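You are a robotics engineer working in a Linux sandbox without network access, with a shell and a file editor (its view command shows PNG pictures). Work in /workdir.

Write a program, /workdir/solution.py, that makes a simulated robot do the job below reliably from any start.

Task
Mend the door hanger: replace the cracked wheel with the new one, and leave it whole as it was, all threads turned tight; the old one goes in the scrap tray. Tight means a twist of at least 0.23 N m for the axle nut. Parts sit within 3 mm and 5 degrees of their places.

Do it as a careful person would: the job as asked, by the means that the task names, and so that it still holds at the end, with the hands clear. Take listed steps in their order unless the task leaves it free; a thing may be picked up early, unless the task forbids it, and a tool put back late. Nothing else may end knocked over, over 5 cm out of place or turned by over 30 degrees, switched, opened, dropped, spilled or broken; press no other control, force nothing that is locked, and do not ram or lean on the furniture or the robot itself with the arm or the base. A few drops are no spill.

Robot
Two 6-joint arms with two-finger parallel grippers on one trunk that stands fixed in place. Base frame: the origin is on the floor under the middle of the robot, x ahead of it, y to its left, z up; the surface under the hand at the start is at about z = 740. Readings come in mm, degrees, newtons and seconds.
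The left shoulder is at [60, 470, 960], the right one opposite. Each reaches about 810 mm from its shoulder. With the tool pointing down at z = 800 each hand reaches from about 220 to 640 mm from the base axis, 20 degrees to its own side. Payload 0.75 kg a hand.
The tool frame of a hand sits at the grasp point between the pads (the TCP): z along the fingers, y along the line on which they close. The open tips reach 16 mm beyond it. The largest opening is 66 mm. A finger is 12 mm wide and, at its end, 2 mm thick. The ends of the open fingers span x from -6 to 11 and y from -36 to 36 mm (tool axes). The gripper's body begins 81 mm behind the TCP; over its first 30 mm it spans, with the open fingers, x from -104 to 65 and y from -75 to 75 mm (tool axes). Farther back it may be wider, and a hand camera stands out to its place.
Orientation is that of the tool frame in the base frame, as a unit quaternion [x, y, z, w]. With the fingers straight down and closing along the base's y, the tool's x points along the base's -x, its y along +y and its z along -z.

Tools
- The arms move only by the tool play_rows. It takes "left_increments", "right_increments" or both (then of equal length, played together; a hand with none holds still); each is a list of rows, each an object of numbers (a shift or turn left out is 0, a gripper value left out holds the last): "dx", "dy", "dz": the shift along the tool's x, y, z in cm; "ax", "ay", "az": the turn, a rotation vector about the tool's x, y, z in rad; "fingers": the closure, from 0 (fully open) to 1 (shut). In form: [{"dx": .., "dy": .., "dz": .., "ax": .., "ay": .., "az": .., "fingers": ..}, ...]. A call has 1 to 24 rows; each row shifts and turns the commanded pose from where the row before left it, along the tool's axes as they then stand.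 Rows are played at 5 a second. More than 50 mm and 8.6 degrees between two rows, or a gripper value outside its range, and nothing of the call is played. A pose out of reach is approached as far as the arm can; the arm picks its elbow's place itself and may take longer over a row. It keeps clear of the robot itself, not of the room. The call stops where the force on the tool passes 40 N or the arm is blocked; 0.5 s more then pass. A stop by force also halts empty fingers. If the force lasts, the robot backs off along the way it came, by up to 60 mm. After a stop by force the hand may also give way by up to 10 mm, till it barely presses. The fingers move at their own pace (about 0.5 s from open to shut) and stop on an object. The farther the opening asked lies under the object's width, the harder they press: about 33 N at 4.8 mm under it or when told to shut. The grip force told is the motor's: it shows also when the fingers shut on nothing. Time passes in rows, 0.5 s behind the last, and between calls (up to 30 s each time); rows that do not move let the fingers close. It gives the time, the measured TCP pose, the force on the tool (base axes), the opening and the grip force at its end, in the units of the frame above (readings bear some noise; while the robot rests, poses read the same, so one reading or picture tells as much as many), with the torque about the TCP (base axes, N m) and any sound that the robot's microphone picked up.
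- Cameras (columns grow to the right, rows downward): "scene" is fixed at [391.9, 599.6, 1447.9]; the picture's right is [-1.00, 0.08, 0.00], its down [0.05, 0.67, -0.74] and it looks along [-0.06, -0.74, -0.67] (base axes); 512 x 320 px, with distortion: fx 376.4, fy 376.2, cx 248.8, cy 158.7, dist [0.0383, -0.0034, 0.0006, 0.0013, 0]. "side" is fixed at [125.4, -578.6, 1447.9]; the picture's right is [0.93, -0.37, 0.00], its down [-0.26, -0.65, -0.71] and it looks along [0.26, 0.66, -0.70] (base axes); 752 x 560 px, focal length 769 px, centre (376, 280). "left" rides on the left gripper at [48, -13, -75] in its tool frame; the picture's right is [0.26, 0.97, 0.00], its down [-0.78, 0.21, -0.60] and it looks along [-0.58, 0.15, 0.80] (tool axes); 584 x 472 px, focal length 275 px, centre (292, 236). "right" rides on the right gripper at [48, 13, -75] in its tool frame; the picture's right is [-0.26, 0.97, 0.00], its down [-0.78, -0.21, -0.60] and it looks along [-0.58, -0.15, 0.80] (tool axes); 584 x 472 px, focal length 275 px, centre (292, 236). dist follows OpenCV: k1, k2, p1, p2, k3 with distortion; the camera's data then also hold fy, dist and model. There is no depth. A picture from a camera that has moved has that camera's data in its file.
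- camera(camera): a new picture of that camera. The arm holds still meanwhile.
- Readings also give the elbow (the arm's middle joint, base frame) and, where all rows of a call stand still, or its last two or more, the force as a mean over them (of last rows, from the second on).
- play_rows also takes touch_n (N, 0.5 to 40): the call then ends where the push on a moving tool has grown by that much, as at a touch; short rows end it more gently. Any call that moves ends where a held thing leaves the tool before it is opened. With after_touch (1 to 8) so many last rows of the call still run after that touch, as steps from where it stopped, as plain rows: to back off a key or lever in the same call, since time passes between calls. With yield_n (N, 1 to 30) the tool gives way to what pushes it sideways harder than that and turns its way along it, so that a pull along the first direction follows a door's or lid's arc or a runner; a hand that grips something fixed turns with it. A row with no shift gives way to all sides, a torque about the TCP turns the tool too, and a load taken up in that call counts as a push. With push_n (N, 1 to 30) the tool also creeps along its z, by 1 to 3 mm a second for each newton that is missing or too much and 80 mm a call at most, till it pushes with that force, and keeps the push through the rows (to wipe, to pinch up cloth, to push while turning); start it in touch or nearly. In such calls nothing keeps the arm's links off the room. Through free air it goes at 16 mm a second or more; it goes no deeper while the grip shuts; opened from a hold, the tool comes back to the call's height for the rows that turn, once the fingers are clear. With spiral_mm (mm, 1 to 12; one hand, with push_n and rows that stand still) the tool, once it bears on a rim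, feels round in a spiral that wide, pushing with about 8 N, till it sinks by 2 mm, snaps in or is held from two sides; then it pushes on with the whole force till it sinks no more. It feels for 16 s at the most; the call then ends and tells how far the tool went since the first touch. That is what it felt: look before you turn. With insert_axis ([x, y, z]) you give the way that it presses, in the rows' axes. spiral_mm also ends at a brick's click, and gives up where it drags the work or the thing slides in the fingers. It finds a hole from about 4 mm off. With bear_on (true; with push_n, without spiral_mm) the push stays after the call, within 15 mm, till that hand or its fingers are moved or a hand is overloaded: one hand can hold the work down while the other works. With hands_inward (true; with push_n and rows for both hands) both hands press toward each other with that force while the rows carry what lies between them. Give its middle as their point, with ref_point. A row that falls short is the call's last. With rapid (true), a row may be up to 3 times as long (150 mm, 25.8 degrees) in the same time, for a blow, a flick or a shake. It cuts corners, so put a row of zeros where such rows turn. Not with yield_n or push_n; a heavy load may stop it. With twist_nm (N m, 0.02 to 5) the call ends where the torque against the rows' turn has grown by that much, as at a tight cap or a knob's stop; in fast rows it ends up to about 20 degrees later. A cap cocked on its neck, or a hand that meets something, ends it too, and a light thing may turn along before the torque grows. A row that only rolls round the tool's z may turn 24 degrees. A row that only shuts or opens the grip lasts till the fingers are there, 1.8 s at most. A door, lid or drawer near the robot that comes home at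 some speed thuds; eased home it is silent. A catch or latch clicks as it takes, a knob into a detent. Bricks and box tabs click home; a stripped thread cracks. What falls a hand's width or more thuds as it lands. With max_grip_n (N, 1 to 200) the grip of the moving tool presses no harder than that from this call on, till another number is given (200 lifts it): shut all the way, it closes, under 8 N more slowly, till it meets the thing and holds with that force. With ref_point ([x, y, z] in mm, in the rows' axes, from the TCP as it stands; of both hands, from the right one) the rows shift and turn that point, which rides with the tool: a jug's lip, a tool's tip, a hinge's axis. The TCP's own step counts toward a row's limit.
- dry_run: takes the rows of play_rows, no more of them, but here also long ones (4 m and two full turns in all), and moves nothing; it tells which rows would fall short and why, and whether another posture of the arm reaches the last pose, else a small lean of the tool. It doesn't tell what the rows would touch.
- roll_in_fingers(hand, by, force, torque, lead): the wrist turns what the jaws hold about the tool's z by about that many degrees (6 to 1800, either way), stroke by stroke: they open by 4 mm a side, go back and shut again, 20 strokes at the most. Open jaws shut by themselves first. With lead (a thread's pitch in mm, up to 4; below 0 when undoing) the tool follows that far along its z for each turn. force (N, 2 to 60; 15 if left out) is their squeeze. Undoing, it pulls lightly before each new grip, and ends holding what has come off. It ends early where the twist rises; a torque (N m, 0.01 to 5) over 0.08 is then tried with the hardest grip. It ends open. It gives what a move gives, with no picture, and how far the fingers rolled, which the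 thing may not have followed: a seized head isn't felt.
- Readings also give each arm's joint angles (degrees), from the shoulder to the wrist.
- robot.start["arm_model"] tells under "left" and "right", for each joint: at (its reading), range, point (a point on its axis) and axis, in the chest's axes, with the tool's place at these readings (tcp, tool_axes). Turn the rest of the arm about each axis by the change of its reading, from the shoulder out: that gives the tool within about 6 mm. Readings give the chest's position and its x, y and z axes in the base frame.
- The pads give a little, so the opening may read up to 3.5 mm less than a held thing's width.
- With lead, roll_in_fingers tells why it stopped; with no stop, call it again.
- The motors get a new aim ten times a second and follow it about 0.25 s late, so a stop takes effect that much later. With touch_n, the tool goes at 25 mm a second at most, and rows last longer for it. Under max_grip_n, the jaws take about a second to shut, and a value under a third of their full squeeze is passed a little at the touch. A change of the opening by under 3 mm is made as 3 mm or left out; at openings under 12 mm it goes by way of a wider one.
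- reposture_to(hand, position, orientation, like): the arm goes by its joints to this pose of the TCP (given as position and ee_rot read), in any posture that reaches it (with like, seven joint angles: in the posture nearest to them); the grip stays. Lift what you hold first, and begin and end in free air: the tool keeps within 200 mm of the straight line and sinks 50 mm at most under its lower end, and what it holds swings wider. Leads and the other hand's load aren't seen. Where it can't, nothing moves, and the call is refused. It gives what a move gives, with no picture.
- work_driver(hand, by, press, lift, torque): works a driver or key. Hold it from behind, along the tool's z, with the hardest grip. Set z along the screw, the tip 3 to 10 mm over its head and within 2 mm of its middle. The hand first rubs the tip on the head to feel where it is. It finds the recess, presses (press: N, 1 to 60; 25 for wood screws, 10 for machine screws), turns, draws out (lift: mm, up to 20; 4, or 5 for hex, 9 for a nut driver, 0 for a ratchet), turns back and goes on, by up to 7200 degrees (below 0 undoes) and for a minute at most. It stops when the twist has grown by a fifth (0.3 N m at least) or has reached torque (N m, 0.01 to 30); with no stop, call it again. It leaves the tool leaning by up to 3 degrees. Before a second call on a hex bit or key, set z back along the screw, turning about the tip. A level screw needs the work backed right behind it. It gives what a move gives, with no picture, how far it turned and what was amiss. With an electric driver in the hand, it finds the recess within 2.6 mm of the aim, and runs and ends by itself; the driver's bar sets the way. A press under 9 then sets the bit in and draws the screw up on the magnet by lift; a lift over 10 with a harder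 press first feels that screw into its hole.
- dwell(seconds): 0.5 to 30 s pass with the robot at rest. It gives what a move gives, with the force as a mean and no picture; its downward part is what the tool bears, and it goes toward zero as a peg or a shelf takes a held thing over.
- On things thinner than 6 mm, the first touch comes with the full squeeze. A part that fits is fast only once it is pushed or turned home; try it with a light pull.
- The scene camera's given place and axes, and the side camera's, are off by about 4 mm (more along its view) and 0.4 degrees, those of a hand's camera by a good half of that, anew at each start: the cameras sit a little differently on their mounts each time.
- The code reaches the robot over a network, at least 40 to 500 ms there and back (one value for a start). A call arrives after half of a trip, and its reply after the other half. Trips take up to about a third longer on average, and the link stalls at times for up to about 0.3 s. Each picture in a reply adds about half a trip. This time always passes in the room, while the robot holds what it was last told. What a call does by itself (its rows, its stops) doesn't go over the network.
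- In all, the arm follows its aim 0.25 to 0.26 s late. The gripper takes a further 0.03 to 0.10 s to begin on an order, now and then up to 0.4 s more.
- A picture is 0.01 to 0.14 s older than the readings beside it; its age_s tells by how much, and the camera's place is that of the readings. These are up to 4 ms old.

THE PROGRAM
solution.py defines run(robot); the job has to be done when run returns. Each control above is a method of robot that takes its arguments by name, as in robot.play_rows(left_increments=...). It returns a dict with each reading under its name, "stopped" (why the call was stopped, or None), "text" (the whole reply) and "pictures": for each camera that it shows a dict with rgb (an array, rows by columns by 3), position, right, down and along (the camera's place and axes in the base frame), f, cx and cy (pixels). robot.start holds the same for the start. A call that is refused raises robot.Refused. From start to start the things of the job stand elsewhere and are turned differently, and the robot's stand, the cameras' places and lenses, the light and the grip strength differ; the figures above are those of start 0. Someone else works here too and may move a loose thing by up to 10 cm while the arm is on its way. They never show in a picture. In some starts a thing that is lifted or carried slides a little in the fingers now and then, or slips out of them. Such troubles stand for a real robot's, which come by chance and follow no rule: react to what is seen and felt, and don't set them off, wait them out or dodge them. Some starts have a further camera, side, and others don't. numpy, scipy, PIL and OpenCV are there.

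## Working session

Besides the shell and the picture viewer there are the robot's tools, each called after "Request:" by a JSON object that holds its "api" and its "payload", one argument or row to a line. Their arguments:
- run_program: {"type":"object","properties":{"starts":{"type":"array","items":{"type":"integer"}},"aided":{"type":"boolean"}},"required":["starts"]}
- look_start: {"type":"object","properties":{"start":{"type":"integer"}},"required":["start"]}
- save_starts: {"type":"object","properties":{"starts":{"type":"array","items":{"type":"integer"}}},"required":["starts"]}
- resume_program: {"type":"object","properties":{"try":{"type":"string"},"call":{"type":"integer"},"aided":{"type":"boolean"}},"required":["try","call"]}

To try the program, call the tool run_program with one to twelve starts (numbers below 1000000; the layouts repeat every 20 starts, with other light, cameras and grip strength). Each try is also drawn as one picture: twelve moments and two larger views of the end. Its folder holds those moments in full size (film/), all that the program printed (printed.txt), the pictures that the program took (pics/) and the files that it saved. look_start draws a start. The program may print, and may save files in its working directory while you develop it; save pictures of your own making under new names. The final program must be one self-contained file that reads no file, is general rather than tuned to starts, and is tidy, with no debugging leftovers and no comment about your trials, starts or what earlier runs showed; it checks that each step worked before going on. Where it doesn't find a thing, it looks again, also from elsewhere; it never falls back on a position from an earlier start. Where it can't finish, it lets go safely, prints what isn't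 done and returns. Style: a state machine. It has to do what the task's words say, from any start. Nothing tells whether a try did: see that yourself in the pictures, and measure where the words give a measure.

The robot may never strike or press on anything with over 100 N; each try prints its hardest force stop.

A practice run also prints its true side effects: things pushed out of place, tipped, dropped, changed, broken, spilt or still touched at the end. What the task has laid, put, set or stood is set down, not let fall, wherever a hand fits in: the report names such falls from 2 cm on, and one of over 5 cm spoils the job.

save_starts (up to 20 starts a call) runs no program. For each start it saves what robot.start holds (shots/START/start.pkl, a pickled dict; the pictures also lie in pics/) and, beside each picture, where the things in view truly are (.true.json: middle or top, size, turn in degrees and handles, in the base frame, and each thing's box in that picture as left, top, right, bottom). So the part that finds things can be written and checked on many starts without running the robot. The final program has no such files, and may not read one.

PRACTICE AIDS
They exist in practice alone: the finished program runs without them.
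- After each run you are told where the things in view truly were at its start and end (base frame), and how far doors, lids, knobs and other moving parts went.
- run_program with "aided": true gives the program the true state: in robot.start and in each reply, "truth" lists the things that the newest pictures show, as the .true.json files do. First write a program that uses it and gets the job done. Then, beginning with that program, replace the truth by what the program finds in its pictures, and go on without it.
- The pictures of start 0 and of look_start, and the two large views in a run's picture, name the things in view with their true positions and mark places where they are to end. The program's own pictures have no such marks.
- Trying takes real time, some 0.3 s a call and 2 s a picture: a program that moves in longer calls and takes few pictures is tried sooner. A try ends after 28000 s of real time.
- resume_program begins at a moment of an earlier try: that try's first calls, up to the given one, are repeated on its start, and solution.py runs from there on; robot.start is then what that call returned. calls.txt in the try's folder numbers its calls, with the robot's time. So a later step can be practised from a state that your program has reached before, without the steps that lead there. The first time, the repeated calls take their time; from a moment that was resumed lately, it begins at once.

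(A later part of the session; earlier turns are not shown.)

```bash
cd /workdir; cat src/f_job.py | head -420
```

```text
# ---------------------------------------------------------------- the job

TIGHT = 0.3  # N m; a margin over what the task asks
STROKE_END = 168.0
FIRST_TURN = -100.0
HOVER = 45.0


class Workshop:
    """What is known of the bench, and how to look at it and get about over it."""

    def __init__(self, robot):
        readings = dict(robot.start)
        self.robot, self.arms = robot, [Arm(robot, hand, readings) for hand in MOUNTS]
        self.arm, self.out = self.arms[0], list(self.arms)
        self.bare, self.strap, self.fresh = np.zeros(CELLS.shape[:2], np.float32), np.eye(4), []
        self.old = Part('the cracked wheel', OLD_WHEEL, shift(*AXLE, 54), 15, 55.0, 0.7)
        self.new = Part('the new wheel', NEW_WHEEL, shift(*AXLE, 54), 15, 55.0, 0.7)
        self.collar = Part('the collar', COLLAR, shift(*AXLE, 69), 15, 24.8, 0.2)
        self.plate = Part('the cheek plate', PLATE, shift(0, -32, 78), 180, 35.5, 1.5)
        self.nuts = [Part(name, NUT, shift(*at, 86), 60, 16.3)
                     for name, at in (('the axle nut', AXLE), ("the post's nut", POST))]
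        self.tray = Part('the scrap tray', TRAY)
        self.parts = [self.old, self.new, self.collar, self.plate, *self.nuts]
        self.held, self.hold = None, np.eye(4)
        for part in self.parts:
            if part is not self.new:
                part.expect(part.seat, (1, 1, 0.5), (1, 1, 20 if part in self.nuts else 2))

    # ---- what is believed

    def scene(self, *left_out):
        return [(BLOCK, np.eye(4)), (STRAP, self.strap)] + [
            (part.shape, part.T) for part in self.parts + [self.tray] if not part.lost and part not in left_out]

    def terrain(self, part=None):
        left_out = [(part.shape, part.T)] if part and part is not self.held else []
        return Terrain(self.bare, self.scene(part, self.held), left_out, self.arm.world[0, :3])

    def off_seat(self, part):
        """How far a part is beside its place and above it."""
        off = (inv(self.strap @ part.seat) @ part.T)[:3, 3]
        return np.hypot(*off[:2]), off[2]

    def seated(self, part):
        return not part.lost and np.hypot(*self.off_seat(part)) < 3 and tilt_of(part.T) < 5

    def threaded(self, part):
        beside, above = self.off_seat(part)
        return part in self.nuts and beside < 2.5 and above < 11 and tilt_of(part.T) < 10

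    def on_bench(self, part):
        return part.T[2, 3] < part.half + 3 and tilt_of(part.T) < 10

    def scrapped(self):
        P = apply(inv(self.tray.T) @ self.old.T, OLD_WHEEL.hull)
        return not (self.old.lost or self.tray.lost) and (np.abs(P) < TRAY.high + [0, 0, 5]).all()

    # ---- looking

    def look(self):
        """Takes a picture and learns from it where the arm, the strap and the bare bench are."""
        arm = self.arm
        if self.held:
            self.held.T = arm.at @ self.hold
        shot, scene, begin = arm.shoot(), self.scene(), None
        if not arm.sightings:
            found = spot_hanger(shot, HANGER.middle, 220)
            if found.share < 0.8:
                return shot
            arm.move_world(found.T)
            shot.camera, begin = arm.at @ arm.mount, arm.at @ arm.mount @ shot.view @ found.T
        slope = arm.expect(arm.joints)[1]
        cov = slope @ arm.cov @ slope.T + spread(1, 0.4)
        if 0 < len(arm.sightings) < 4:
            begin = Finder([shot], HANGER, []).track(np.eye(4), cov).T
        found = fit([shot], BLOCK, scene[1:], np.eye(4), cov, begin=begin)
        if found.share > 0.7:
            arm.learn(shot.view @ found.T, found.info)
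            shot.camera = arm.at @ arm.mount
            self.refit_strap(shot)
        note_bare(self.bare, shot, self.scene())
        self.fresh.append((arm, arm.joints, shot))
        return shot

    def fresh_shots(self, count):
        """The latest pictures taken since anything was handled, placed by what the arms have learnt by now."""
        for arm, joints, shot in self.fresh:
            shot.camera = arm.place(joints) @ arm.mount
        return [shot for _, _, shot in self.fresh[-count:]]

    def refit_strap(self, shot):
        """The strap lies loosely on its pins, and what is on its studs shifts with it."""
        scene = self.scene()
        found = fit([shot], STRAP, scene[:1] + scene[2:], self.strap, spread((0.7, 0.5, 0.01), (0.01, 0.01, 0.3)))
        if found.share > 0.6 and np.linalg.norm(shot.camera[:3, 3]) < 300:
            for part in self.parts:
                if part is not self.held and self.off_seat(part)[0] < 3:
                    part.T = found.T @ inv(self.strap) @ part.T
            self.strap = found.T

    def refit(self, part, shot):
        """Finds a part about where it is believed, or else counts it as lost."""
        finder = Finder([shot], part.shape, self.scene(part))
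        for cov in (part.cov, 2 * part.cov + spread(3, 6)):
            found = finder.track(part.T, cov)
            part.lost = found.share < (0.25 if part is self.tray else 0.65) or found.merit < 0.15
            if not part.lost:
                part.T, part.cov = found.T, np.linalg.inv(np.linalg.inv(cov) + found.info) + spread((1, 1, 0.3), (0.5, 0.5, 2))
                break
        return not part.lost

    def view(self, target, distance, yaw=None, arms=None):
        """Takes a picture of a place, with the best placed hand pointing at it."""
        terrain, choices = self.terrain(), []
        for arm in arms or self.arms:
            yaws, leans = (x.ravel() for x in np.meshgrid(np.arange(0, 360, 20), np.arange(0, 55, 6)))
            poses = np.array([arm.leaned(pose(rz(deg) @ DOWN, target), lean) for deg, lean in zip(yaws, leans)])
            poses = poses @ shift(z=-distance)
            costs = terrain.costs(arm, poses, OPENING) + 2 * (arm is not self.arm)
            choices.append((*cheapest(arm, poses, costs + (0 if yaw is None else np.abs(wrap(yaws - yaw)) / 30)), arm))
        _, goal, arm = min(choices, key=lambda choice: choice[0])
        if goal is None:
            return None
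        self.travel(arm, goal)
        return self.look()

    # ---- getting about

    def travel(self, arm, goal):
        """Takes a hand to a pose, or to above it, high enough to clear everything; the other hand makes way."""
        for other in self.arms:
            if other is not arm:
                self.retire(other)
        self.out = [arm]
        self.fly(arm, goal)

    def retire(self, arm):
        if arm in self.out:
            self.fly(arm, inv(arm.world) @ pose(DOWN, arm.chain.shoulder * [1, 0.8, 0] + [240, 0, BENCH + 310]))
            self.out.remove(arm)

    def fly(self, arm, goal):
        self.arm, begin = arm, arm.joints
        ends = (arm.posture(arm.within_reach(turned(goal, rz(deg)))) for deg in (0, 15, -15, 30, -30))
        end = next((q for q in ends if q is not None), None)
        if end is None:
            raise Setback('the arm has no posture for a place')
        path = np.linspace(begin, end, int(np.abs(np.degrees(end - begin) / [3, 3, 4, 7, 7, 7]).max()) + 2)
        poses = np.array([arm.place(q) for q in path])
        heights = poses[:, 2, 3].copy()
        if self.bare.any():
            points = np.vstack([hand_points(arm.width),
                                apply(self.hold, self.held.shape.feet) if self.held else hand_points(OPENING)])
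            P = apply_all(poses, points)
            heights += np.maximum((np.maximum(under(self.terrain().wide, P), 10) + 15 - P[..., 2]).max(1), 0)
        heights = np.minimum(np.maximum.accumulate(heights), np.maximum.accumulate(heights[::-1])[::-1])
        if heights[0] > poses[0, 2, 3] + 5:
            arm.rise(heights[0] - poses[0, 2, 3])
        arm.drive([arm.solve(arm.within_reach(shift(z=z - T[2, 3]) @ T), q) for q, T, z in zip(path, poses, heights)][1:],
                  width=None if self.held else OPENING)


def spot_hanger(shot, near, radius):
    return Finder([shot], HANGER, []).spot(lambda P: 0 * P[..., :2], near, radius, level=True)


class Job(Workshop):
    """The state machine: each state does one step and names the next."""

    def __init__(self, robot):
        super().__init__(robot)
        self.part, self.target, self.goal, self.helper = None, None, None, None
        self.surveyed, self.rounds, self.setbacks = False, 0, 0

    # ---- planning

    def places(self, part, target, terrain, arm):
        """The poses that a part may end in at a target, with their costs."""
        if target == 'seat':
            places, costs = [self.strap @ part.seat @ shift(z=(STUD_TOP - 82) * (part in self.nuts))], [0.0]
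        elif target == 'tray':
            places, costs = [shift(*self.tray.T[:2, 3], TRAY_FLOOR + part.half)], [0.0]
        else:
            places, costs = self.free_places(part, terrain, arm)
        poses = (np.reshape(places, (-1, 1, 4, 4)) @ part.turns).reshape(-1, 4, 4)
        costs = np.repeat(costs, len(part.turns))
        return poses, costs + (part is self.plate) * (poses[:, 1, 1] < -0.5)

    def free_places(self, part, terrain, arm):
        """Bare places near the hanger that the hands can work at."""
        size = part.shape.high[0]
        cost = np.linalg.norm(CELLS - [0, -32, 0], axis=2) / 80 + np.maximum(part.shape.radius + 35 - terrain.room, 0) / 12
        cost += np.maximum(CELLS @ arm.world[0, :3] - 20, 0) / 20
        for user in {arm, self.helper or arm}:
            cost += np.maximum(np.linalg.norm((CELLS - user.shoulder)[..., :2], axis=2) - 550, 0) / 20
        cost[terrain.room < size + 10] = np.inf
        places, costs = [], []
        while len(places) < 8 and np.isfinite(cost).any():
            cell = np.unravel_index(cost.argmin(), cost.shape)
            for deg in (0, 45, 90, 135) if part is self.plate else (0,):
                T = pose(rz(deg), CELLS[cell] + part.half * UP)
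                room = under(terrain.room, apply(T, part.shape.feet)).min()
                if room > 8:
                    places.append(T)
                    costs.append(cost[cell] + 10 / room + 0.2 * (deg > 0))
            cost[np.linalg.norm(CELLS - CELLS[cell], axis=2) < 20] = np.inf
        return places, np.array(costs) - min(costs, default=0)

    def placing(self, arm, hold, places, terrain):
        """The cost and the hand's pose for the best way to bring a held part to one of its places."""
        part, on_stud = self.part, self.target == 'seat'
        poses = places[0] @ inv(hold)
        sweep = FIRST_TURN * (on_stud and part in self.nuts)
        rise = max(15, on_stud * (STUD_TOP + 6 + part.half - part.seat[2, 3]))
        costs = np.mean([terrain.costs(arm, places[0] @ pose(rz(deg), 3 * UP) @ inv(hold), part.opening, rise)
                         for deg in {0.0, sweep}], 0)
        return cheapest(arm, poses, costs + places[1], sweep)

    def best_grasp(self, arms, onward=True):
        """The cost, arm and pose of the best grasp that takes the part from where it lies to its target."""
        part, best = self.part, (np.inf, None, None)
        terrain, frames = self.terrain(part), [upright(part.T)]
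        if tilt_of(part.T) > 60:
            frames.append(frames[0] @ pose(DOWN))
        for arm in arms:
            places = self.places(part, self.target, terrain, arm)
            for T in frames:
                for extra, hands in part.grips():
                    extra += 0.8 * (arm is not self.arm)
                    costs = terrain.costs(arm, T @ hands, part.opening, self.lift_of(part)) + extra
                    cost, grasp = cheapest(arm, T @ hands, np.where(costs < best[0], costs, np.inf))
                    if grasp is not None:
                        cost += self.placing(arm, inv(grasp) @ T, places, terrain)[0]
                        best = min(best, (cost, arm, grasp), key=lambda choice: choice[0])
        return best

    def lift_of(self, part):
        """How far a part must rise to be free."""
        return max(15, (STUD_TOP + 6 + part.half - part.T[2, 3]) * (self.off_seat(part)[0] < 10))

    def plan(self, wanted):
        """Chooses between going straight to the wanted target and a stop on the bench; gives the arm and grasp."""
        part, self.target = self.part, wanted
        end = self.tray.T if wanted == 'tray' else self.strap @ part.seat
        self.helper = min(self.arms, key=lambda arm: np.linalg.norm(end[:3, 3] - arm.shoulder))
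        best = self.best_grasp(self.arms)
        if best[0] > 4 and wanted != 'bench':
            self.target = 'bench'
            other = self.best_grasp(self.arms)
            best, self.target = (other, 'bench') if other[0] + 4 < best[0] else (best, wanted)
        if best[1] is None:
            raise Setback(f'there is no way to grip {part.name}')
        return best[1:]

    # ---- states

    def survey(self):
        """Finds the hanger and looks at it from all sides, which shows each arm where it truly is."""
        for arm in self.arms:
            arm.adjust_camera(self.robot.camera(camera=arm.hand)['pictures'][arm.hand])
        for found in self.hanger_sightings():
            if found.share > 0.85 and found.merit > 0.2:
                break
        else:
            raise Setback('the hanger is not to be seen')
        for arm in self.arms:
            arm.move_world(found.T)
        for arm in sorted(self.arms, key=lambda arm: -np.linalg.norm(arm.shoulder)):
            target = min((np.array([0.0, y, 60]) for y in range(-30, 171, 20)),
                         key=lambda P: max(np.hypot(*(P - arm.shoulder)[:2]), 640))
            for yaw in (180, -90, 90, 0, 135, 45, -45):
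                if len(arm.sightings) < 4:
                    self.view(target, (220, 150, 110, 90)[len(arm.sightings)], yaw, [arm])
            if len(arm.sightings) < 4:
                raise Setback(f'the {arm.hand} camera does not make out the hanger')
        self.surveyed = True
        return 'choose'

    def hanger_sightings(self):
        """Looks for the hanger from where the hands are, and then from along the bench."""
        for arm in self.arms:
            arm.forget()
            yield spot_hanger(arm.shoot(), arm.at[:3, 3], 600)
        for y, arm in product((180, 40, 330), self.arms):
            self.travel(arm, pose(DOWN, (310, np.copysign(y, arm.shoulder[1]), 330)))
            yield spot_hanger(arm.shoot(), arm.at[:3, 3], 600)

    def choose(self):
        """Picks the next part to deal with, from how things lie now."""
        self.rounds += 1
        if self.rounds > 70:
            return 'give_up'
        self.part = next((part for part in self.parts + [self.tray] if part.lost), None)
        if self.part:
            return 'search'
        order = [self.new, self.collar, self.plate, *self.nuts]
        done = list(takewhile(lambda part: self.seated(part) and (part.tight or part not in self.nuts), order))
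        due = order[len(done):len(done) + 1]
        if self.plate in done:
            done += [nut for nut in self.nuts if self.threaded(nut)]
        astray = [part for part in self.parts if part not in done and not self.on_bench(part)
                  and not (part is self.old and self.scrapped())]
        waiting = sorted(astray, key=lambda part: -part.T[2, 3]) + [self.old] * (not self.scrapped()) + due
        if not waiting:
            return 'inspect'
        self.part = waiting[0]
        ready = self.part in due and all(part is self.part for part in astray)
        self.target = 'tray' if self.part is self.old else 'seat' if ready else 'bench'
        if self.threaded(self.part):
            return 'screw' if ready else 'unscrew'
        return 'pick'

    def search(self):
        """Looks for a lost part, first near where it was and then farther out, and checks a find from close by."""
        part, is_tray = self.part, self.part is self.tray
        near, radius = part.T[:3, 3] * [1, 1, 0], 450 if part in (self.tray, self.new, self.old) else 260
        rings = [(0, 0)] * 4 + [(reach, deg) for reach in (140, 280) for deg in range(0, 360, 45)]
        for count, (reach, deg) in enumerate(rings):
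            if count or len(self.fresh) < 2:
                self.view(near + rz(deg) @ [reach, 0, 0] + 40 * UP, 130 + reach / 4, 180 + 135 * count)
            if len(self.fresh) < 2:
                continue
            shots = self.fresh_shots(3 if count else 10)
            found = Finder(shots, part.shape, self.scene()).spot(self.terrain().floor, near, radius, level=is_tray)
            if found.merit > 0.22 and (is_tray or found.share > 0.7):
                part.expect(found.T, 2, 4)
                if is_tray:
                    part.expect(pose(rz(yaw_of(found.T)), found.T[:3, 3] * [1, 1, 0]), (6, 6, 1), (0.7, 0.7, 8))
                closer = self.view(found.T[:3, 3], 60 + part.shape.radius)
                if closer and self.refit(part, closer):
                    return 'choose'
                part.lost = True
        part.T, self.fresh = shift(*near), []
        raise Setback(f'{part.name} is not to be seen')

    def pick(self):
        """Looks at the part from just above, grips it and lifts it clear."""
        part, wanted = self.part, self.target
        arm, grasp = self.plan(wanted)
        for _ in range(3):
            self.travel(arm, shift(z=HOVER) @ grasp)
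            if not self.refit(part, self.look()):
                return 'choose'
            arm, grasp = self.plan(wanted)
            if arm is self.arm and np.linalg.norm(arm.miss(grasp)[[0, 1, 5]]) < 25:
                break
        else:
            raise Setback(f'{part.name} does not stay where it is seen')
        self.fresh = []
        way_in = unit(UP - grasp[2, 1] * grasp[:3, 1])
        arm.go(shift(z=arm.at[2, 3] - grasp[2, 3]) @ grasp, width=part.opening)
        arm.go(shift(*way_in * (2 * part.half + 4)) @ grasp)
        arm.go(grasp, pace=10)
        self.close_on(part, grasp)
        self.take_up(part)
        arm.rise(self.lift_of(part) + 4, pace=8)
        return 'carry'

    def close_on(self, part, grasp):
        if np.linalg.norm(self.arm.settle(grasp, across=0.8, turn=2)[:3]) > 3:
            raise Setback(f'the fingers do not get down to {part.name}')
        if abs(self.arm.grip(0) - part.width - 0.5) > 3.5:
            raise Setback(f'the fingers did not close on {part.name}')

    def take_up(self, part):
        self.held, self.arm.load = part, part.weight
        self.hold = inv(self.arm.at) @ part.T
        self.hold = self.hold if self.hold[2, 2] < 0 else self.hold @ pose(DOWN)
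        self.hold[1, 3] = 0

    def carry(self):
        """Brings the held part over its target, and there sees how it sits in the fingers."""
        part, arm, seen = self.held, self.arm, False
        for _ in range(5):
            terrain = self.terrain()
            self.goal = self.placing(arm, self.hold, self.places(part, self.target, terrain, arm), terrain)[1]
            if self.goal is None:
                self.target = 'bench'
            elif seen and np.linalg.norm(arm.miss(self.goal)[[0, 1, 5]]) < 25:
                return 'fit' if self.target == 'seat' else 'set_down'
            else:
                self.travel(arm, shift(z=20) @ self.goal)
                shot, seen = self.look(), True
                if not self.refit_held(shot) or self.target == 'tray' and not self.refit(self.tray, shot):
                    self.target = 'bench'
        raise Setback(f'there is no place for {part.name}')

    def refit_held(self, shot):
        part, arm = self.held, self.arm
        if arm.width < part.width - 4:
            raise Dropped(f'{part.name} is not in the fingers')
        into = adjoint(pose(self.hold[:3, :3].T))
        part.cov = into @ spread((2, 0.3, 2), (1.5, 5, 2)) @ into.T
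        found = self.refit(part, shot)
        self.hold, part.lost = inv(arm.at) @ part.T, False
        return found

    def set_down(self):
        """Lowers the part until it rests, and lets go."""
        arm = self.arm
        arm.go(shift(z=arm.at[2, 3] - self.goal[2, 3]) @ self.goal, shift(z=8) @ self.goal)
        self.lower(self.goal)
        self.let_go((3, 3, 0.5), (1.5, 1.5, 8))
        return 'confirm'

    def lower(self, goal):
        """Goes down to just under a pose, and tells how far above it the hand came to rest."""
        for _ in range(3):
            before = self.arm.at[2, 3]
            self.arm.go(shift(z=-2) @ goal, pace=5)
            height = self.arm.at[2, 3]
            if height < goal[2, 3] + 0.5 or height > before - 0.5:
                break
        return height - goal[2, 3]

    def let_go(self, mm, deg):
        part, arm = self.held, self.arm
```

```bash
cd /workdir; sed -n 420,600p src/f_job.py; cat dev.py x1.py lg.sh mk.sh
```

```text
        part, arm = self.held, self.arm
        arm.grip(part.opening)
        self.held, arm.load, self.fresh = None, 0.0, []
        part.expect(self.goal @ self.hold, mm, deg)

    def fit(self):
        """Threads the part over the studs and down onto its seat; a nut is started on its thread."""
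        part, arm, goal = self.held, self.arm, self.goal
        underside = (goal @ self.hold)[2, 3] - part.half
        mouth = shift(z=(SHOULDER if underside < SHOULDER - 2 else STUD_TOP) - underside) @ goal
        over = shift(z=STUD_TOP + 5 - underside) @ goal
        arm.go(shift(z=arm.at[2, 3] - goal[2, 3]) @ goal, over)
        if underside < SHOULDER - 2:
            arm.settle(over, across=1.0, height=3)
            arm.go(shift(z=4) @ mouth, pace=6)
        arm.settle(shift(z=4) @ mouth, height=2)
        if part in self.nuts:
            self.lower(goal)
            stud = (goal @ self.hold)[:3, 3]
            arm.go(*[turned(shift(z=-4) @ goal, rz(deg), stud) for deg in np.linspace(0, FIRST_TURN, 16)])
            self.goal = turned(goal, rz(FIRST_TURN), stud)
            self.let_go((0.7, 0.7, 1.5), (2, 2, 8))
            return 'confirm'
        self.feel_in(mouth)
        if self.lower(goal) > 2.5:
            raise Setback(f'{part.name} sticks above its seat')
        self.let_go((0.7, 0.7, 1.5), (1.5, 1.5, 2))
        return 'confirm'

    def feel_in(self, mouth):
        """Presses lightly and circles ever wider until the bore has taken the stud."""
        arm, turns = self.arm, np.radians(np.arange(0, 720, 45))
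        for radius in (0, 1.0, 1.8, 2.6):
            if radius:
                x, y, *_, turn = arm.miss(mouth)
                width = radius * np.linspace(0.5, 1, len(turns))
                arm.sway(np.c_[x + width * np.cos(turns), y + width * np.sin(turns), turn + 0 * turns], push=7)
            if self.lower(shift(z=-5) @ mouth) < 2:
                return
        raise Setback(f'{self.held.name} does not go onto the studs')

    def confirm(self):
        """Draws the hand back and sees whether the part lies as it was left."""
        self.travel(self.arm, shift(z=HOVER) @ self.arm.at)
        self.refit(self.part, self.look())
        return 'choose'

    def nut_grasp(self, nut, arm):
        """The hand's pose round a nut, on its stud's axis and on the flats nearest to the hand's present turn."""
        middle = np.r_[(self.strap @ nut.seat)[:2, 3], nut.T[2, 3]]
        yaw = yaw_of(arm.at) + wrap(yaw_of(nut.T) - yaw_of(arm.at), 60)
        grasp = arm.within_reach(pose(rz(yaw) @ DOWN, middle + (TIP - nut.half + 1.3) * UP), 8, middle)
        return shift(z=0.15 * tilt_of(grasp)) @ grasp

    def reach_nut(self, nut):
        arm = max(self.arms, key=lambda arm: min(arm.slack(nut.T @ pose(DOWN)), 20) + 5 * (arm is self.arm))
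        self.travel(arm, shift(z=HOVER) @ self.nut_grasp(nut, arm))
        if not (self.refit(nut, self.look()) and self.threaded(nut)):
            return False
        self.fresh = []
        arm.go(shift(z=14) @ self.nut_grasp(nut, arm), width=nut.opening + 4)
        arm.settle(shift(z=14) @ self.nut_grasp(nut, arm), across=1.5, height=4, turn=5)
        arm.go(self.nut_grasp(nut, arm), pace=8)
        return True

    def stroke(self, nut, deg, push=0.0, **options):
        """Takes a new grip as far back as the wrist allows and turns the nut by up to so much."""
        arm, sense = self.arm, np.sign(deg)
        arm.roll(-sense * 60 * ((STROKE_END + sense * arm.twist) // 60), width=nut.opening + 4)
        self.close_on(nut, self.nut_grasp(nut, arm))
        if push:
            arm.rise(-push)
        before = arm.twist
        stopped = arm.roll(sense * min(abs(deg), STROKE_END - sense * before), **options)
        nut.T = shift(z=PITCH * (arm.twist - before) / 360) @ turned(nut.T, rz(arm.twist - before))
        return stopped

    def unscrew(self):
        """Runs a nut up its thread until a light pull takes it off."""
        nut = self.part
        if not self.reach_nut(nut):
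            return 'choose'
        arm, nut.tight = self.arm, False

        def to_go():
            return 360 * (STUD_TOP + nut.half - nut.T[2, 3]) / PITCH

        while to_go() > 200:
            self.stroke(nut, to_go() - 170)
        self.stroke(nut, 360)
        nut.T[2, 3] = STUD_TOP + nut.half
        height = arm.at[2, 3]
        for _ in range(2):
            arm.rise(7, pace=4)
            if arm.at[2, 3] > height + 3:
                nut.T[2, 3] += arm.at[2, 3] - height
                self.take_up(nut)
                self.helper = arm
                arm.rise(12, pace=6)
                return 'carry'
        arm.rise(-2)
        arm.grip(nut.opening)
        nut.expect(shift(z=-3) @ nut.T, (0.7, 0.7, 3), (1, 1, 10))
        return 'confirm'

    def screw(self):
        """Runs a nut down until the twist rises, and makes sure of the twist."""
        nut = self.part
        if not self.reach_nut(nut):
            return 'choose'
        arm, stopped = self.arm, False
        for turns_over in (0, 0, 0, 0, 0, 0, 0, 0, 0, 0, 0):
            above = self.off_seat(nut)[1]
            nut.T[2, 3] = max(nut.T[2, 3], nut.seat[2, 3])
            stopped = self.stroke(nut, -360, push=4 * (above > 7), pace=23 if above > 2.5 else 8, twist_nm=TIGHT)
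            if stopped:
                break
        for _ in range(4 * stopped):
            arm.roll(-3, pace=1)
            nut.tight = arm.torque > TIGHT
            if nut.tight:
                break
        arm.grip(nut.opening)
        nut.expect(nut.T, (0.7, 0.7, 3), (1, 1, 10))
        return 'confirm'

    def inspect(self):
        """A last look at the tray and at the top of the hanger."""
        for parts in ([self.tray, self.old], [self.plate, *self.nuts]):
            shot = self.view(parts[0].T[:3, 3], 90)
            for part in parts if shot else []:
                self.refit(part, shot)
        return 'choose' if self.undone() else 'finish'

    def undone(self):
        return ([f'{self.old.name} is not in {self.tray.name}'] * (not self.scrapped())
                + [f'{part.name} is not in its place' for part in self.parts[1:] if not self.seated(part)]
                + [f'{nut.name} is not turned tight' for nut in self.nuts if not nut.tight])

    def recover(self):
        """After a setback: frees the hand and goes on from how things are now."""
        arm, part = self.arm, self.held
        if part and arm.width < part.width - 4:
            part.T, part.lost = arm.at @ self.hold, True
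            self.held, arm.load, self.fresh = None, 0.0, []
        if self.held:
            self.held.T = arm.at @ self.hold
            arm.rise(self.lift_of(part) + 4, pace=8)
            return 'carry'
        if arm.width > 3:
            arm.grip(arm.width + 10)
        return 'choose' if self.surveyed else 'survey'

    def give_up(self):
        print('Not done:', '; '.join(self.undone()))
        return 'finish'

    def finish(self):
        for arm in list(self.out):
            self.retire(arm)
        return None


def run(robot):
    job, state = Job(robot), 'survey'
    while state:
        try:
            state = getattr(job, state)()
        except (Setback, robot.Refused) as setback:
            print(f'Setback in {state}: {setback}')
            job.setbacks += 1
            state = 'recover' if job.setbacks < 25 else 'give_up' if job.setbacks < 28 else None


# ---- DEV
import pickle, time, traceback
np.set_printoptions(precision=2,suppress=True,linewidth=250)
LOG=[];DBG=[];LOOKS=[];JOB=[];T0=time.time()
def dbg(*a):
    DBG.append('[%d] '%(len(LOG)-1)+' '.join(str(round(float(x),2)) if isinstance(x,(float,np.floating)) else str(x) for x in a))
def say(*a): dbg(*a);print(DBG[-1])
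class Rec:
    def __init__(s,robot): s.r=robot; s.start=robot.start; s.Refused=robot.Refused; s.last=robot.start; s.n=0; s.wait=0; LOG.append(('start',{},robot.start))
    def __getattr__(s,n):
        def f(**k):
            t=time.time();r=getattr(s.r,n)(**k); s.wait+=time.time()-t; LOG.append((n,k,{a:b for a,b in r.items() if a!='pictures'}))
            if r.get('stopped'): dbg('STOPPED',r['stopped'])
            if n=='camera': s.n+=1
            s.last=r
            if len(LOG)>MAXCALLS or s.n>MAXPICS or JOB[0].setbacks>MAXSET: raise KeyboardInterrupt('calls')
            return r
        return f
MAXCALLS=2200;MAXPICS=150;MAXSET=10
NAMES={id(OLD_WHEEL):'cracked wheel',id(NEW_WHEEL):'new wheel',id(COLLAR):'brass collar',id(PLATE):'cheek plate',id(NUT):'axle nut',id(TRAY):'scrap tray',id(BLOCK):'block',id(STRAP):'strap',id(HANGER):'hanger'}
def true_of(shape,T):
    r=JOB[0].robot;A=[t['centre'] for t in r.start.get('truth',[]) if t['name']=='cracked wheel']
    c=[(np.array(t['centre'])-[A[0][0],A[0][1],740],t['tilt']) for t in r.last.get('truth',[]) if t['name']==NAMES[id(shape)]] if A else []
    return min(c,key=lambda x:np.linalg.norm(x[0]-T[:3,3])) if c else None
def hook(cls,name,after=None,before=None):
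    f=getattr(cls,name)
    def g(s,*a,**k):
        b=before(s,*a,**k) if before else None
        r=f(s,*a,**k)
        if after: after(s,r,b,*a,**k)
        return r
    setattr(cls,name,g)
for _n in 'survey search pick carry set_down fit confirm unscrew screw inspect recover give_up finish drag'.split():
    if hasattr(Job,_n): hook(Job,_n,before=lambda s,n=_n:dbg('==',n,s.part and s.part.name,s.target,s.arm.hand,'t=%d'%(time.time()-T0)))
DEPTH=[0]
def _rec(kind,s,r,args):
    tr=true_of(s.shape,r.T)
    dbg('  ',kind,NAMES[id(s.shape)],'pic',[x.n for x in s.shots],'share',r.share,'merit',r.merit,r.T[:3,3],'tilt',tilt_of(r.T),'yaw',yaw_of(r.T),*(('ERR',apply(r.T,s.shape.middle)-tr[0],tr[1]) if tr else ()))
    LOOKS.append(dict(kind=kind,shots=[dict(n=x.n,cam=x.camera,meta=x.meta) for x in s.shots],shape=NAMES[id(s.shape)],scene=[(NAMES[id(a)],T.copy()) for a,T in s.scene],args=args,T=r.T,share=r.share,merit=r.merit,truth=tr))
def _in(s,*a,**k): DEPTH[0]+=1
def _out(s,r,b,floor,near,radius,level):
    DEPTH[0]-=1;fl=getattr(getattr(floor,'__self__',None),'floors',None);_rec('spot',s,r,(None if fl is None else cv2.imencode('.png',(np.hstack([fl[...,0],fl[...,1]])*10).astype(np.uint16))[1],near,radius,level))
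hook(Finder,'spot',_out,_in)
hook(Finder,'track',lambda s,r,b,*a:DEPTH[0] or _rec('track',s,r,a))
def _shot(s,r,b,p): r.n=s.robot.n;r.meta=(s.hand,s.mount,s.width,np.copy(s.gains))
hook(Arm,'shot',_shot)
hook(Arm,'learn',lambda s,r,b,seen,w:dbg('   learn',s.hand,'pic',s.robot.n,'res',apply(inv(s.expect(s.joints)[0])@seen,[0,0,74])-[0,0,74],'moved',(s.at-b)[:3,3],np.degrees(s.errors[:6]),s.errors[6:9],np.degrees(s.errors[9])),lambda s,*a:s.at)
hook(Workshop,'refit_strap',lambda s,r,b,sh:dbg('   strap',s.strap[:2,3],yaw_of(s.strap)))
hook(Arm,'settle',lambda s,r,b,*a,**k:dbg('   settled',len(LOG)-b,r),lambda s,*a,**k:len(LOG))
hook(Arm,'go',lambda s,r,b,*a,**k:dbg('   go',a[-1][:3,3],'miss',s.miss(a[-1]),'F',s.reading('mean force'),'w',s.width))
hook(Arm,'sway',lambda s,r,b,*a,**k:k and dbg('   sway',s.at[:3,3],'F',s.reading('mean force')))
hook(Arm,'roll',lambda s,r,b,d,**k:dbg('   roll',d,'twist',s.twist,'torque',s.torque,'w',s.width,s.at[:3,3],'F',s.reading('mean force')))
hook(Arm,'grip',lambda s,r,b,w:dbg('   grip',w,r,s.reading('gripper_force')))
hook(Workshop,'fly',lambda s,r,b,arm,g:dbg('   fly',arm.hand,g[:3,3],'yaw',yaw_of(g),'lean',tilt_of(g),'slack',arm.slack(g),'at',arm.at[:3,3]))
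hook(Job,'best_grasp',lambda s,r,b,*a:dbg('   grasp',s.target,r[0],r[1] and (r[1].hand,r[2][:3,3],round(yaw_of(r[2])),round(tilt_of(r[2]))),'%.1fs'%(time.time()-b)),lambda *a:time.time())
hook(Job,'__init__',before=lambda s,r:JOB.append(s))
_run=run;_print=print
def print(*a): dbg('PRINT',*a);_print(*a)
def run(robot):
    robot=Rec(robot)
    try: _run(robot)
    except BaseException: print(traceback.format_exc()[-(30 if 'KeyboardI' in traceback.format_exc() else 900):])
    finally:
        j=JOB[0];print('calls',len(LOG),'pics',robot.n,'real',int(time.time()-T0),'wait',int(robot.wait),'undone',len(j.undone()))
        t=j.terrain();cv2.imwrite('map.png',np.dstack([j.bare*120,np.clip(t.feared*2,0,255),np.clip(t.floors[...,0]*2,0,255)]).astype(np.uint8))
        pickle.dump(LOG,open('log.pkl','wb'));pickle.dump(LOOKS,open('looks.pkl','wb'));open('dbg.txt','w').write('\n'.join(DBG)+'\n')
MAXCALLS=900;MAXPICS=70;MAXSET=3
#!/bin/sh
# lg.sh run from to : compact log
awk -v a=$2 -v b=$3 '{n=substr($1,2)+0} n>=a&&n<=b' /workdir/runs/$1/dbg.txt | grep -v "${4:-strap \[}" | sed 's/ moved.*//; s/  */ /g' | cut -c1-170
#!/bin/sh
cd /workdir; cat src/[a-z]_*.py dev.py "$@" > solution.py; python3 -c "import solution"
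```

```bash
cd /workdir; cat src/d_arm.py src/e_bench.py
```

```text
# ---------------------------------------------------------------- an arm

DOWN = np.diag([-1.0, 1.0, -1.0])
BENCH = 740.0
OPENING = 66.0
TIP = 16.0
PAUSE = [{'dz': 0.0}] * 4
RIGHT_MOUNT = pose(rot(np.radians([-25.66, -33.39, 100.79])), [47.7, 12.67, -75.0])
MOUNTS = {'right': RIGHT_MOUNT, 'left': np.diag([1.0, -1, 1, 1]) @ RIGHT_MOUNT @ np.diag([-1.0, 1, 1, 1])}
GIVE = np.radians([0.35, 0.48, 0.3, 0.7, 0.38, 2.0])  # how far each joint trails its aim, per N m
FRICTION = np.array([[-0.22, -3.2, -1.3, -0.06, -0.29, -0.02], [0.22, 1.8, 1.0, 0.07, 0.28, 0.02]])
DOUBT = np.r_[np.radians([1.0, 0.5, 0.5, 3, 3, 6]), 30, 30, 8, np.radians(10)]
STILL = np.radians([0.03, 0.08, 0.08, 0.04, 0.04, 0.15])  # smaller joint steps are not worth a full push


class Setback(Exception):
    """A step did not go as planned."""


class Dropped(Setback):
    """The held part has left the fingers."""


def closure(width):
    return float(np.clip(1 - width / OPENING, 0, 1))


class Chain:
    """Kinematics of the six joints, in the base frame."""

    def __init__(self, start, hand):
        model, chest = start['arm_model'][hand], np.array(start['chest position'])
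        self.used = [i for i, axis in enumerate(model['axis']) if np.linalg.norm(axis) > 0.5]
        self.zero = np.radians(model['at'])[self.used]
        self.limits = np.radians(model['range'])[self.used]
        self.points = np.array(model['point'])[self.used] + chest
        self.axes = unit(np.array(model['axis'])[self.used])
        self.tool = pose(rot(rotvec(np.array(model['tool_axes']).T)), model['tcp'] + chest)
        self.shoulder = self.points[1]
        self.hand_length = np.linalg.norm(self.tool[:3, 3] - self.points[4])
        self.span = np.linalg.norm(np.diff(self.points[[1, 2, 4]], axis=0), axis=1).sum()

    def forward(self, q):
        """The tool's pose and its Jacobian."""
        T, axes, points = np.eye(4), [], []
        for axis, point, R in zip(self.axes, self.points, rot(self.axes * (q - self.zero)[:, None])):
            axes.append(T[:3, :3] @ axis)
            points.append(apply(T, point))
            T = T @ pose(R, point - R @ point)
        T = T @ self.tool
        return T, np.vstack([np.cross(axes, T[:3, 3] - np.array(points)).T, np.transpose(axes)])

    def inverse(self, goal, q):
        for _ in range(40):
            T, J = self.forward(q)
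            step = np.linalg.lstsq(J, np.r_[goal[:3, 3] - T[:3, 3], rotvec(goal[:3, :3] @ T[:3, :3].T)], None)[0]
            size = np.abs(step).max()
            q = q + step * min(1.0, 0.15 / (size + 1e-12))
            if size < 1e-5:
                break
        return q


class Arm:
    """Moves one soft arm by its readings, and learns from its camera where the readings truly put it."""

    def __init__(self, robot, hand, state):
        self.robot, self.hand, self.state = robot, hand, state
        self.state[f'{hand}_mean force'] = state[f'{hand}_wrist_force']
        self.chain = Chain(robot.start, hand)
        self.mount, self.gains = MOUNTS[hand], 1.0
        self.friction = FRICTION.copy()
        self.load = 0.0
        self.forget()

    def forget(self):
        """Starts the estimate afresh: six joint offsets, then the world's place and turn in the base frame."""
        self.belief = np.r_[np.zeros(6), 0, 0, BENCH, 0]
        self.errors, self.cov, self.sightings = self.belief.copy(), np.diag(DOUBT ** 2), []

    # ---- readings

    def reading(self, name):
        return np.array(self.state[f'{self.hand}_{name}'], float)

    @property
    def width(self):
        return float(self.reading('grip_width'))

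    @property
    def joints(self):
        """The joint readings, made finer by the pose reading."""
        q = np.radians(self.reading('joint angles')[self.chain.used])
        T, J = self.chain.forward(q)
        turn = Rotation.from_quat(self.reading('ee_rot')).as_matrix()
        miss = np.r_[self.reading('position') - T[:3, 3], rotvec(turn @ T[:3, :3].T)]
        weight = np.repeat([0.15, 0.001], 3) ** -2.0
        return q + np.linalg.solve(J.T @ (J * weight[:, None]) + np.eye(6) / 0.0005 ** 2, J.T @ (weight * miss))

    def torques(self, q, force=None, torque=None):
        """What the motors give beyond the arm's weight: friction, and the load on the tool."""
        T, J = self.chain.forward(q)
        wrist = J[:3] + np.cross(J[3:].T, -self.chain.hand_length * T[:3, 2]).T
        if force is None:
            force, torque = self.reading('mean force'), self.reading('wrist_torque')
        return -wrist.T @ force / 1000 - J[3:].T @ torque

    def sag(self, q):
        T = self.chain.forward(q)[0]
        out = np.linalg.norm((T[:3, 3] - self.chain.hand_length * T[:3, 2] - self.chain.shoulder)[:2])
        return np.radians([0, 1.0 - 0.0026 * out, 0, 0, 0, 0])

    # ---- where the arm truly is

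    @property
    def world(self):
        """The world's pose in the base frame."""
        return pose(rot([0, 0, self.errors[9]]), self.errors[6:9])

    def place(self, q):
        return inv(self.world) @ self.chain.forward(q + self.errors[:6])[0]

    @property
    def at(self):
        return self.place(self.joints)

    def solve(self, goal, q):
        return self.chain.inverse(self.world @ goal, q + self.errors[:6]) - self.errors[:6]

    def expect(self, q):
        """The world's pose in the camera, and how it moves with the errors."""
        T, J = self.chain.forward(q + self.errors[:6])
        back = inv(self.world)
        slope = np.zeros((6, 10))
        slope[:, :6] = -adjoint(back @ shift(*T[:3, 3])) @ J
        slope[:3, 6:9], slope[5, 9] = back[:3, :3], 1
        return inv(back @ T @ self.mount), slope

    def move_world(self, T):
        """Puts the world's frame on the bench at a pose that is given in the present one."""
        T = self.world @ T
        self.belief[[6, 7, 9]] = self.errors[[6, 7, 9]] = *T[:2, 3], np.radians(yaw_of(T))

    def learn(self, seen, weight):
        """Takes in the world's pose as the camera sees it now."""
        self.sightings.append((self.joints, seen, weight))
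        for _ in range(3 if len(self.sightings) < 5 else 1):
            info, pull = np.diag(DOUBT ** -2.0), (self.belief - self.errors) / DOUBT ** 2
            for q, seen, weight in self.sightings:
                T, slope = self.expect(q)
                miss = motion(inv(T) @ seen)
                weighed = slope.T @ weight / (1 + (len(self.sightings) > 4) * (miss @ weight @ miss) / 40)
                info, pull = info + weighed @ slope, pull + weighed @ miss
            self.cov = np.linalg.inv(info)
            self.errors = self.errors + self.cov @ pull

    @property
    def shoulder(self):
        return apply(inv(self.world), self.chain.shoulder)

    def slack(self, goals):
        """By how many millimetres the arm is longer than each pose needs."""
        wrists = goals[..., :3, 3] - self.chain.hand_length * goals[..., :3, 2]
        return self.chain.span - np.linalg.norm(wrists - self.shoulder, axis=-1)

    def leaned(self, goal, deg, about=None):
        """The pose with the wrist tipped toward the shoulder."""
        return turned(goal, rot(np.radians(deg) * unit(np.cross(goal[:3, 3] - self.shoulder, UP))), about)

    def within_reach(self, goal, slack=12.0, about=None):
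        for deg in range(60):
            if self.slack(self.leaned(goal, deg, about)) >= slack:
                return self.leaned(goal, deg, about)
        raise Setback('a place is out of reach')

    def posture(self, goal):
        """The joints for a pose, or None where they would come near their limits."""
        links, q = self.chain, self.chain.zero.copy()
        now, then = ((T[:3, 3] - links.shoulder) * [1, 1, 0] for T in (links.tool, self.world @ goal))
        q[0] += turn_onto(now, then) @ links.axes[0]
        q[5] += np.radians(yaw_of(goal) - yaw_of(self.place(q))) * np.sign(links.axes[5, 2])
        q = np.radians(wrap(np.degrees(self.solve(goal, q))))
        room = np.minimum(q - links.limits[:, 0], links.limits[:, 1] - q).min()
        there = np.abs(self.place(q) - goal).max() < 0.01
        return q if there and room > np.radians(5) and abs(q[3]) < np.radians(80) else None

    @property
    def twist(self):
        """The last joint's angle; anticlockwise as seen from behind the hand counts positive."""
        return np.degrees(self.joints[5]) * -np.sign(self.chain.axes[5] @ self.chain.tool[:3, 2])

    @property
    def torque(self):
        """How hard the hand twists what it holds."""
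        return abs(self.torques(self.joints)[5])

    # ---- moving

    def send(self, rows, **options):
        reply = self.robot.play_rows(**{f'{self.hand}_increments': rows}, **options)
        self.state.update({f'{hand}_mean force': reply[f'{hand}_wrist_force'] for hand in MOUNTS}, **reply)
        return reply['stopped']

    def play(self, rows, **options):
        """Plays rows and tells whether they were stopped by the torque."""
        for first in range(0, len(rows), 24):
            stopped = self.send(rows[first:first + 24], **options)
            if stopped:
                self.send(PAUSE)
                if 'torque grew' in stopped:
                    return True
                raise (Dropped if 'left the tool' in stopped else Setback)(stopped)
        return False

    def drive(self, path, width=None, push=0.0):
        """Takes the joints through a path, aiming each far enough ahead to overcome its friction."""
        q = self.joints
        torque = self.torques(q)
        aim, rows = self.chain.forward(q + self.sag(q) + GIVE * torque)[0], []
        for goal in path:
            low, high = self.friction + self.torques(goal, (push - self.load) * UP, np.zeros(3))
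            way, middle = np.clip((goal - q) / STILL, -1, 1), (low + high) / 2
            edge = np.where(way > 0, np.clip(torque, high, 2 * high - middle), np.clip(torque, 2 * low - middle, low))
            torque = middle + np.abs(way) * (edge - middle)
            target, q = self.chain.forward(goal + self.sag(goal) + GIVE * torque)[0], goal
            step = motion(inv(aim) @ target)
            count = int(max(np.linalg.norm(step[:3]) / 48, np.degrees(np.linalg.norm(step[3:])) / 8.4)) + 1
            for left in range(count, 0, -1):
                step = motion(inv(aim) @ target) / left
                aim = aim @ nudge(step)
                rows.append(dict(zip(('dx', 'dy', 'dz', 'ax', 'ay', 'az'), map(float, step / [10, 10, 10, 1, 1, 1]))))
        if width is not None:
            rows[0]['fingers'] = closure(width)
        self.play(rows + PAUSE)

    def roll(self, deg, pace=23.0, width=None, **options):
        """Turns the last joint alone, after the fingers have gone to the width."""
        count = int(abs(deg) / pace) + 1
        rows = [] if width is None else [{'fingers': closure(width)}] + PAUSE
        return self.play(rows + [{'az': float(-np.radians(deg) / count)}] * count + PAUSE[:2], **options)

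    def go(self, *goals, pace=20.0, **options):
        """Straight lines through the poses."""
        q, path = self.joints, []
        here = self.place(q)
        for goal in goals:
            goal = self.within_reach(goal, 3)
            move, turn = goal[:3, 3] - here[:3, 3], rotvec(goal[:3, :3] @ here[:3, :3].T)
            count = int(max(np.linalg.norm(move) / pace, np.degrees(np.linalg.norm(turn)) / 7)) + 1
            for share in np.arange(1, count + 1) / count:
                q = self.solve(pose(rot(share * turn) @ here[:3, :3], here[:3, 3] + share * move), q)
                path.append(q)
            here = goal
        self.drive(path, **options)

    def rise(self, mm, **options):
        self.go(shift(z=mm) @ self.at, **options)

    def miss(self, goal):
        T = self.at
        return np.r_[goal[:3, 3] - T[:3, 3], np.degrees(rotvec(goal[:3, :3] @ T[:3, :3].T))]

    def sway(self, steps, **options):
        """Small level moves (x, y and a turn in degrees, each from here) by the wrist alone, which is finer."""
        q = self.joints
        J = np.kron(np.eye(2), self.world[:3, :3].T) @ self.chain.forward(q + self.errors[:6])[1]
        steps = np.linalg.solve(J[[0, 1, 5], 3:], (np.array(steps) * [1, 1, np.pi / 180]).T).T
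        self.drive([q + np.r_[0, 0, 0, step] for step in steps], **options)

    def settle(self, goal, across=0.4, height=1.0, tilt=1.0, turn=0.5, tries=8):
        """Corrects until the tool is there; the last sideways steps are left to the wrist."""
        for attempt in range(tries):
            miss = self.miss(goal)
            off = miss / (1 + 0.1 * attempt)
            if abs(off[2]) > height or np.hypot(*off[3:5]) > tilt or np.hypot(*off[:2]) > 2.5 + across:
                self.drive([self.solve(goal, self.joints)])
            elif np.hypot(*off[:2]) > across or abs(off[5]) > turn:
                self.sway([miss[[0, 1, 5]]])
            else:
                break
        return self.miss(goal)

    def grip(self, width):
        self.play([{'fingers': closure(width)}] + PAUSE)
        return self.width

    # ---- its camera

    def shot(self, picture):
        shot = Shot(picture, self.at @ self.mount, self.gains)
        hide_fingers(shot, self.mount, self.width)
        return shot

    def shoot(self):
        return self.shot(self.robot.camera(camera=self.hand)['pictures'][self.hand])

    def adjust_camera(self, picture):
        """Takes the camera's place from the fingers, and its colour balance from the bench under the hand."""
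        self.mount = fit_mount(picture, self.width, MOUNTS[self.hand])[0]
        shot = self.shot(picture)
        bench = np.stack(np.meshgrid(np.arange(290, 430, 5), np.arange(-300, 300, 5), BENCH), -1).reshape(-1, 3)
        px = shot.project(apply(shot.view @ inv(self.world), bench))
        self.gains *= PAINTS['table'][0] / np.median(sample(shot.smooth, px)[sample(shot.clear, px) > 0.99], 0)


# ---------------------------------------------------------------- the bench and the parts

CELL, EXTENT = 2.0, 520.0
CELLS = np.stack(np.meshgrid(*[np.arange(-EXTENT, EXTENT, CELL)] * 2, 0.0), -1)[:, :, 0]
# A finger's section at four places: z, its span in x, and its inner and outer face counted from half the opening.
FINGER = np.array([(-72, -30, 27, 8.5, 27), (-45, -23, 23, 6, 25), (-22, -15, 16, 3.8, 18.5), (16, -1.3, 8.4, 0, 2.1)])
PAD = 3.3  # the middle of the fingertips along the tool's x


def hand_points(opening):
    """Points on those sides of a hand that could meet something."""
    slabs = [((-24, 24, 3), (-78, 78, 11), -74), ((30, 68, 3), (-24, 24, 4), -72), ((-112, -30, 6), (-26, 26, 4), -95),
             ((-45, 45, 3), (-45, 45, 3), -150), ((-45, 45, 3), (-45, 45, 3), -200)]
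    for z in (16, 12, 7, 1, -6, -14, -22, -33, -45, -60):
        x0, x1, inner, outer = (np.interp(z, FINGER[:, 0], column) for column in FINGER.T[1:])
        slabs += [((x0, x1, 4), (side * (opening / 2 + inner), side * (opening / 2 + outer), 2), z) for side in (1, -1)]
    return np.vstack([np.stack(np.meshgrid(np.linspace(*x), np.linspace(*y), z), -1).reshape(-1, 3) for x, y, z in slabs])


def under(chart, P):
    return sample(chart, (P[..., :2] + EXTENT) / CELL)


def distance_to(mask):
    return CELL * cv2.distanceTransform((~mask).astype(np.uint8), cv2.DIST_L2, 5).clip(0, EXTENT)


def heights_of(scene):
    heights = np.zeros(CELLS.shape[:2], np.float32)
    for shape, T in scene:
        middle = apply(T, shape.middle)
        near = cv2.inRange(CELLS[..., :2], middle[:2] - shape.radius, middle[:2] + shape.radius) > 0
        eye = np.r_[middle[:2], 1e5]
        rays = unit(CELLS[near] - eye)
        heights[near] = np.maximum(heights[near], eye[2] + shape.hit(apply(inv(T), eye), rays @ T[:3, :3])[0] * rays[:, 2])
    return heights


def note_bare(bare, shot, scene):
    """Enters in the chart where a picture shows the bench bare and where it doesn't."""
    P = apply(shot.view, CELLS)
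    px = shot.project(P)
    shows = sample(shot.clear * (grow(shot.render(scene)[1], 2) == 0), px) > 0.99
    shows &= (P[..., 2] > 20) & (np.linalg.norm(P, axis=2) < 2 * shot.camera[2, 3])
    looks_bare = sample(likeness(blur(shot.tones, 1), PAINT_INDEX['table']), px) > 0.4
    bare[shows] = np.where(looks_bare, 1, 0.75 * bare)[shows]


class Terrain:
    """What a hand must keep off: the known scene, and all of the bench that hasn't been seen bare."""

    def __init__(self, bare, scene, left_out, ahead):
        heights = heights_of(scene)
        known = (bare > 0.5) | (grow(heights + heights_of(left_out), 2) > 0)
        depth = distance_to(known & (distance_to(distance_to(blur(known, 1.5) < 0.5) > 14) < 30))
        unknown = distance_to(depth > 5) < 6
        # Unknown things are taken to be low, but beyond the block they may rise steeply.
        tallest = 45 + 2 * np.maximum(CELLS @ ahead - (BLOCK.hull @ ahead).max(), 0)
        feared = np.maximum(heights, unknown * np.minimum(20 + 2 * depth, tallest))
        self.solid, self.feared, self.wide = grow(heights, 1), grow(feared, 2), grow(feared, 7)
        self.room = distance_to(feared > 0)
        self.floors = np.dstack([-grow(-heights, 2), self.feared])
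        self.floors[distance_to(depth > 70) < 70] = OFF_BENCH

    def floor(self, P):
        return under(self.floors, P)

    def costs(self, arm, poses, opening, rise=0.0):
        """How awkward each pose of a hand is, for reach, lean and closeness; endless where it can't be taken."""
        slack = np.minimum(arm.slack(poses), arm.slack(shift(z=rise) @ poses))
        lean = np.degrees(np.arccos(np.clip(-poses[:, 2, 2], -1, 1)))
        costs = np.maximum(40 - slack, 0) / 25 + lean / 30 + (lean / 28) ** 2 + 0.1 * (1 - poses[:, :3, 0] @ arm.at[:3, 0])
        able = (slack > 6) & (slack < 400) & (lean < 55)
        if able.any():
            P = apply_all(poses[able], hand_points(opening))
            solid, feared = ((under(chart, P) - P[..., 2]).max(1) for chart in (self.solid, self.feared))
            costs[able] += np.where(solid > -0.3, np.inf, 0.15 * np.maximum(feared, 0))
        return np.where(able, costs, np.inf)


def cheapest(arm, poses, costs, sweep=0.0):
    """The cost and the pose of the best choice that the joints allow, also when turned by the sweep."""
    for i in np.argsort(costs)[:min(40, np.isfinite(costs).sum())]:
        ends = [arm.posture(turned(poses[i], rz(deg))) for deg in {0.0, sweep}]
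        if all(q is not None for q in ends) and abs(ends[0][5] - ends[-1][5]) < np.pi:
            return costs[i], poses[i]
    return np.inf, None


def upright(T):
    """The same pose of a part with its upper face as z; both faces of each part are alike."""
    return T if T[2, 2] >= 0 else T @ pose(DOWN)


class Part:
    """A loose thing and what is believed of it. It looks the same after each turn by its step, in degrees."""

    def __init__(self, name, shape, seat=None, step=15, width=0.0, weight=0.1):
        self.name, self.shape, self.seat, self.width, self.weight = name, shape, seat, width, weight
        self.turns = np.array([pose(rz(deg)) for deg in range(0, 360, step)])
        self.half, self.opening = shape.high[2], min(width + 11, OPENING)
        self.T, self.cov = np.eye(4), np.eye(6)
        self.lost, self.tight = True, False

    def expect(self, T, mm, deg):
        self.T, self.cov, self.lost = T, spread(mm, deg), False

    def grips(self):
        """Kinds of grip across the rim, each with its cost and the hand's poses in the part's frame."""
        across = pose(rz(90 * (self.shape is PLATE)))
        for lean in (0, 8, -8, 16, -16, 25, -25, 35, -35, 45, -45):
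            for shallow in (0, 1.5, 3):
                for aside in (0, 22, -22) if self.shape is PLATE else (0,):
                    hand = (across @ shift(x=aside) @ pose(rot([0, np.radians(lean), 0]) @ DOWN)
                            @ shift(-PAD, 0, self.half - 1.5 - shallow - TIP))
                    yield 2 * shallow / self.half + abs(aside) / 12, self.turns @ hand
```

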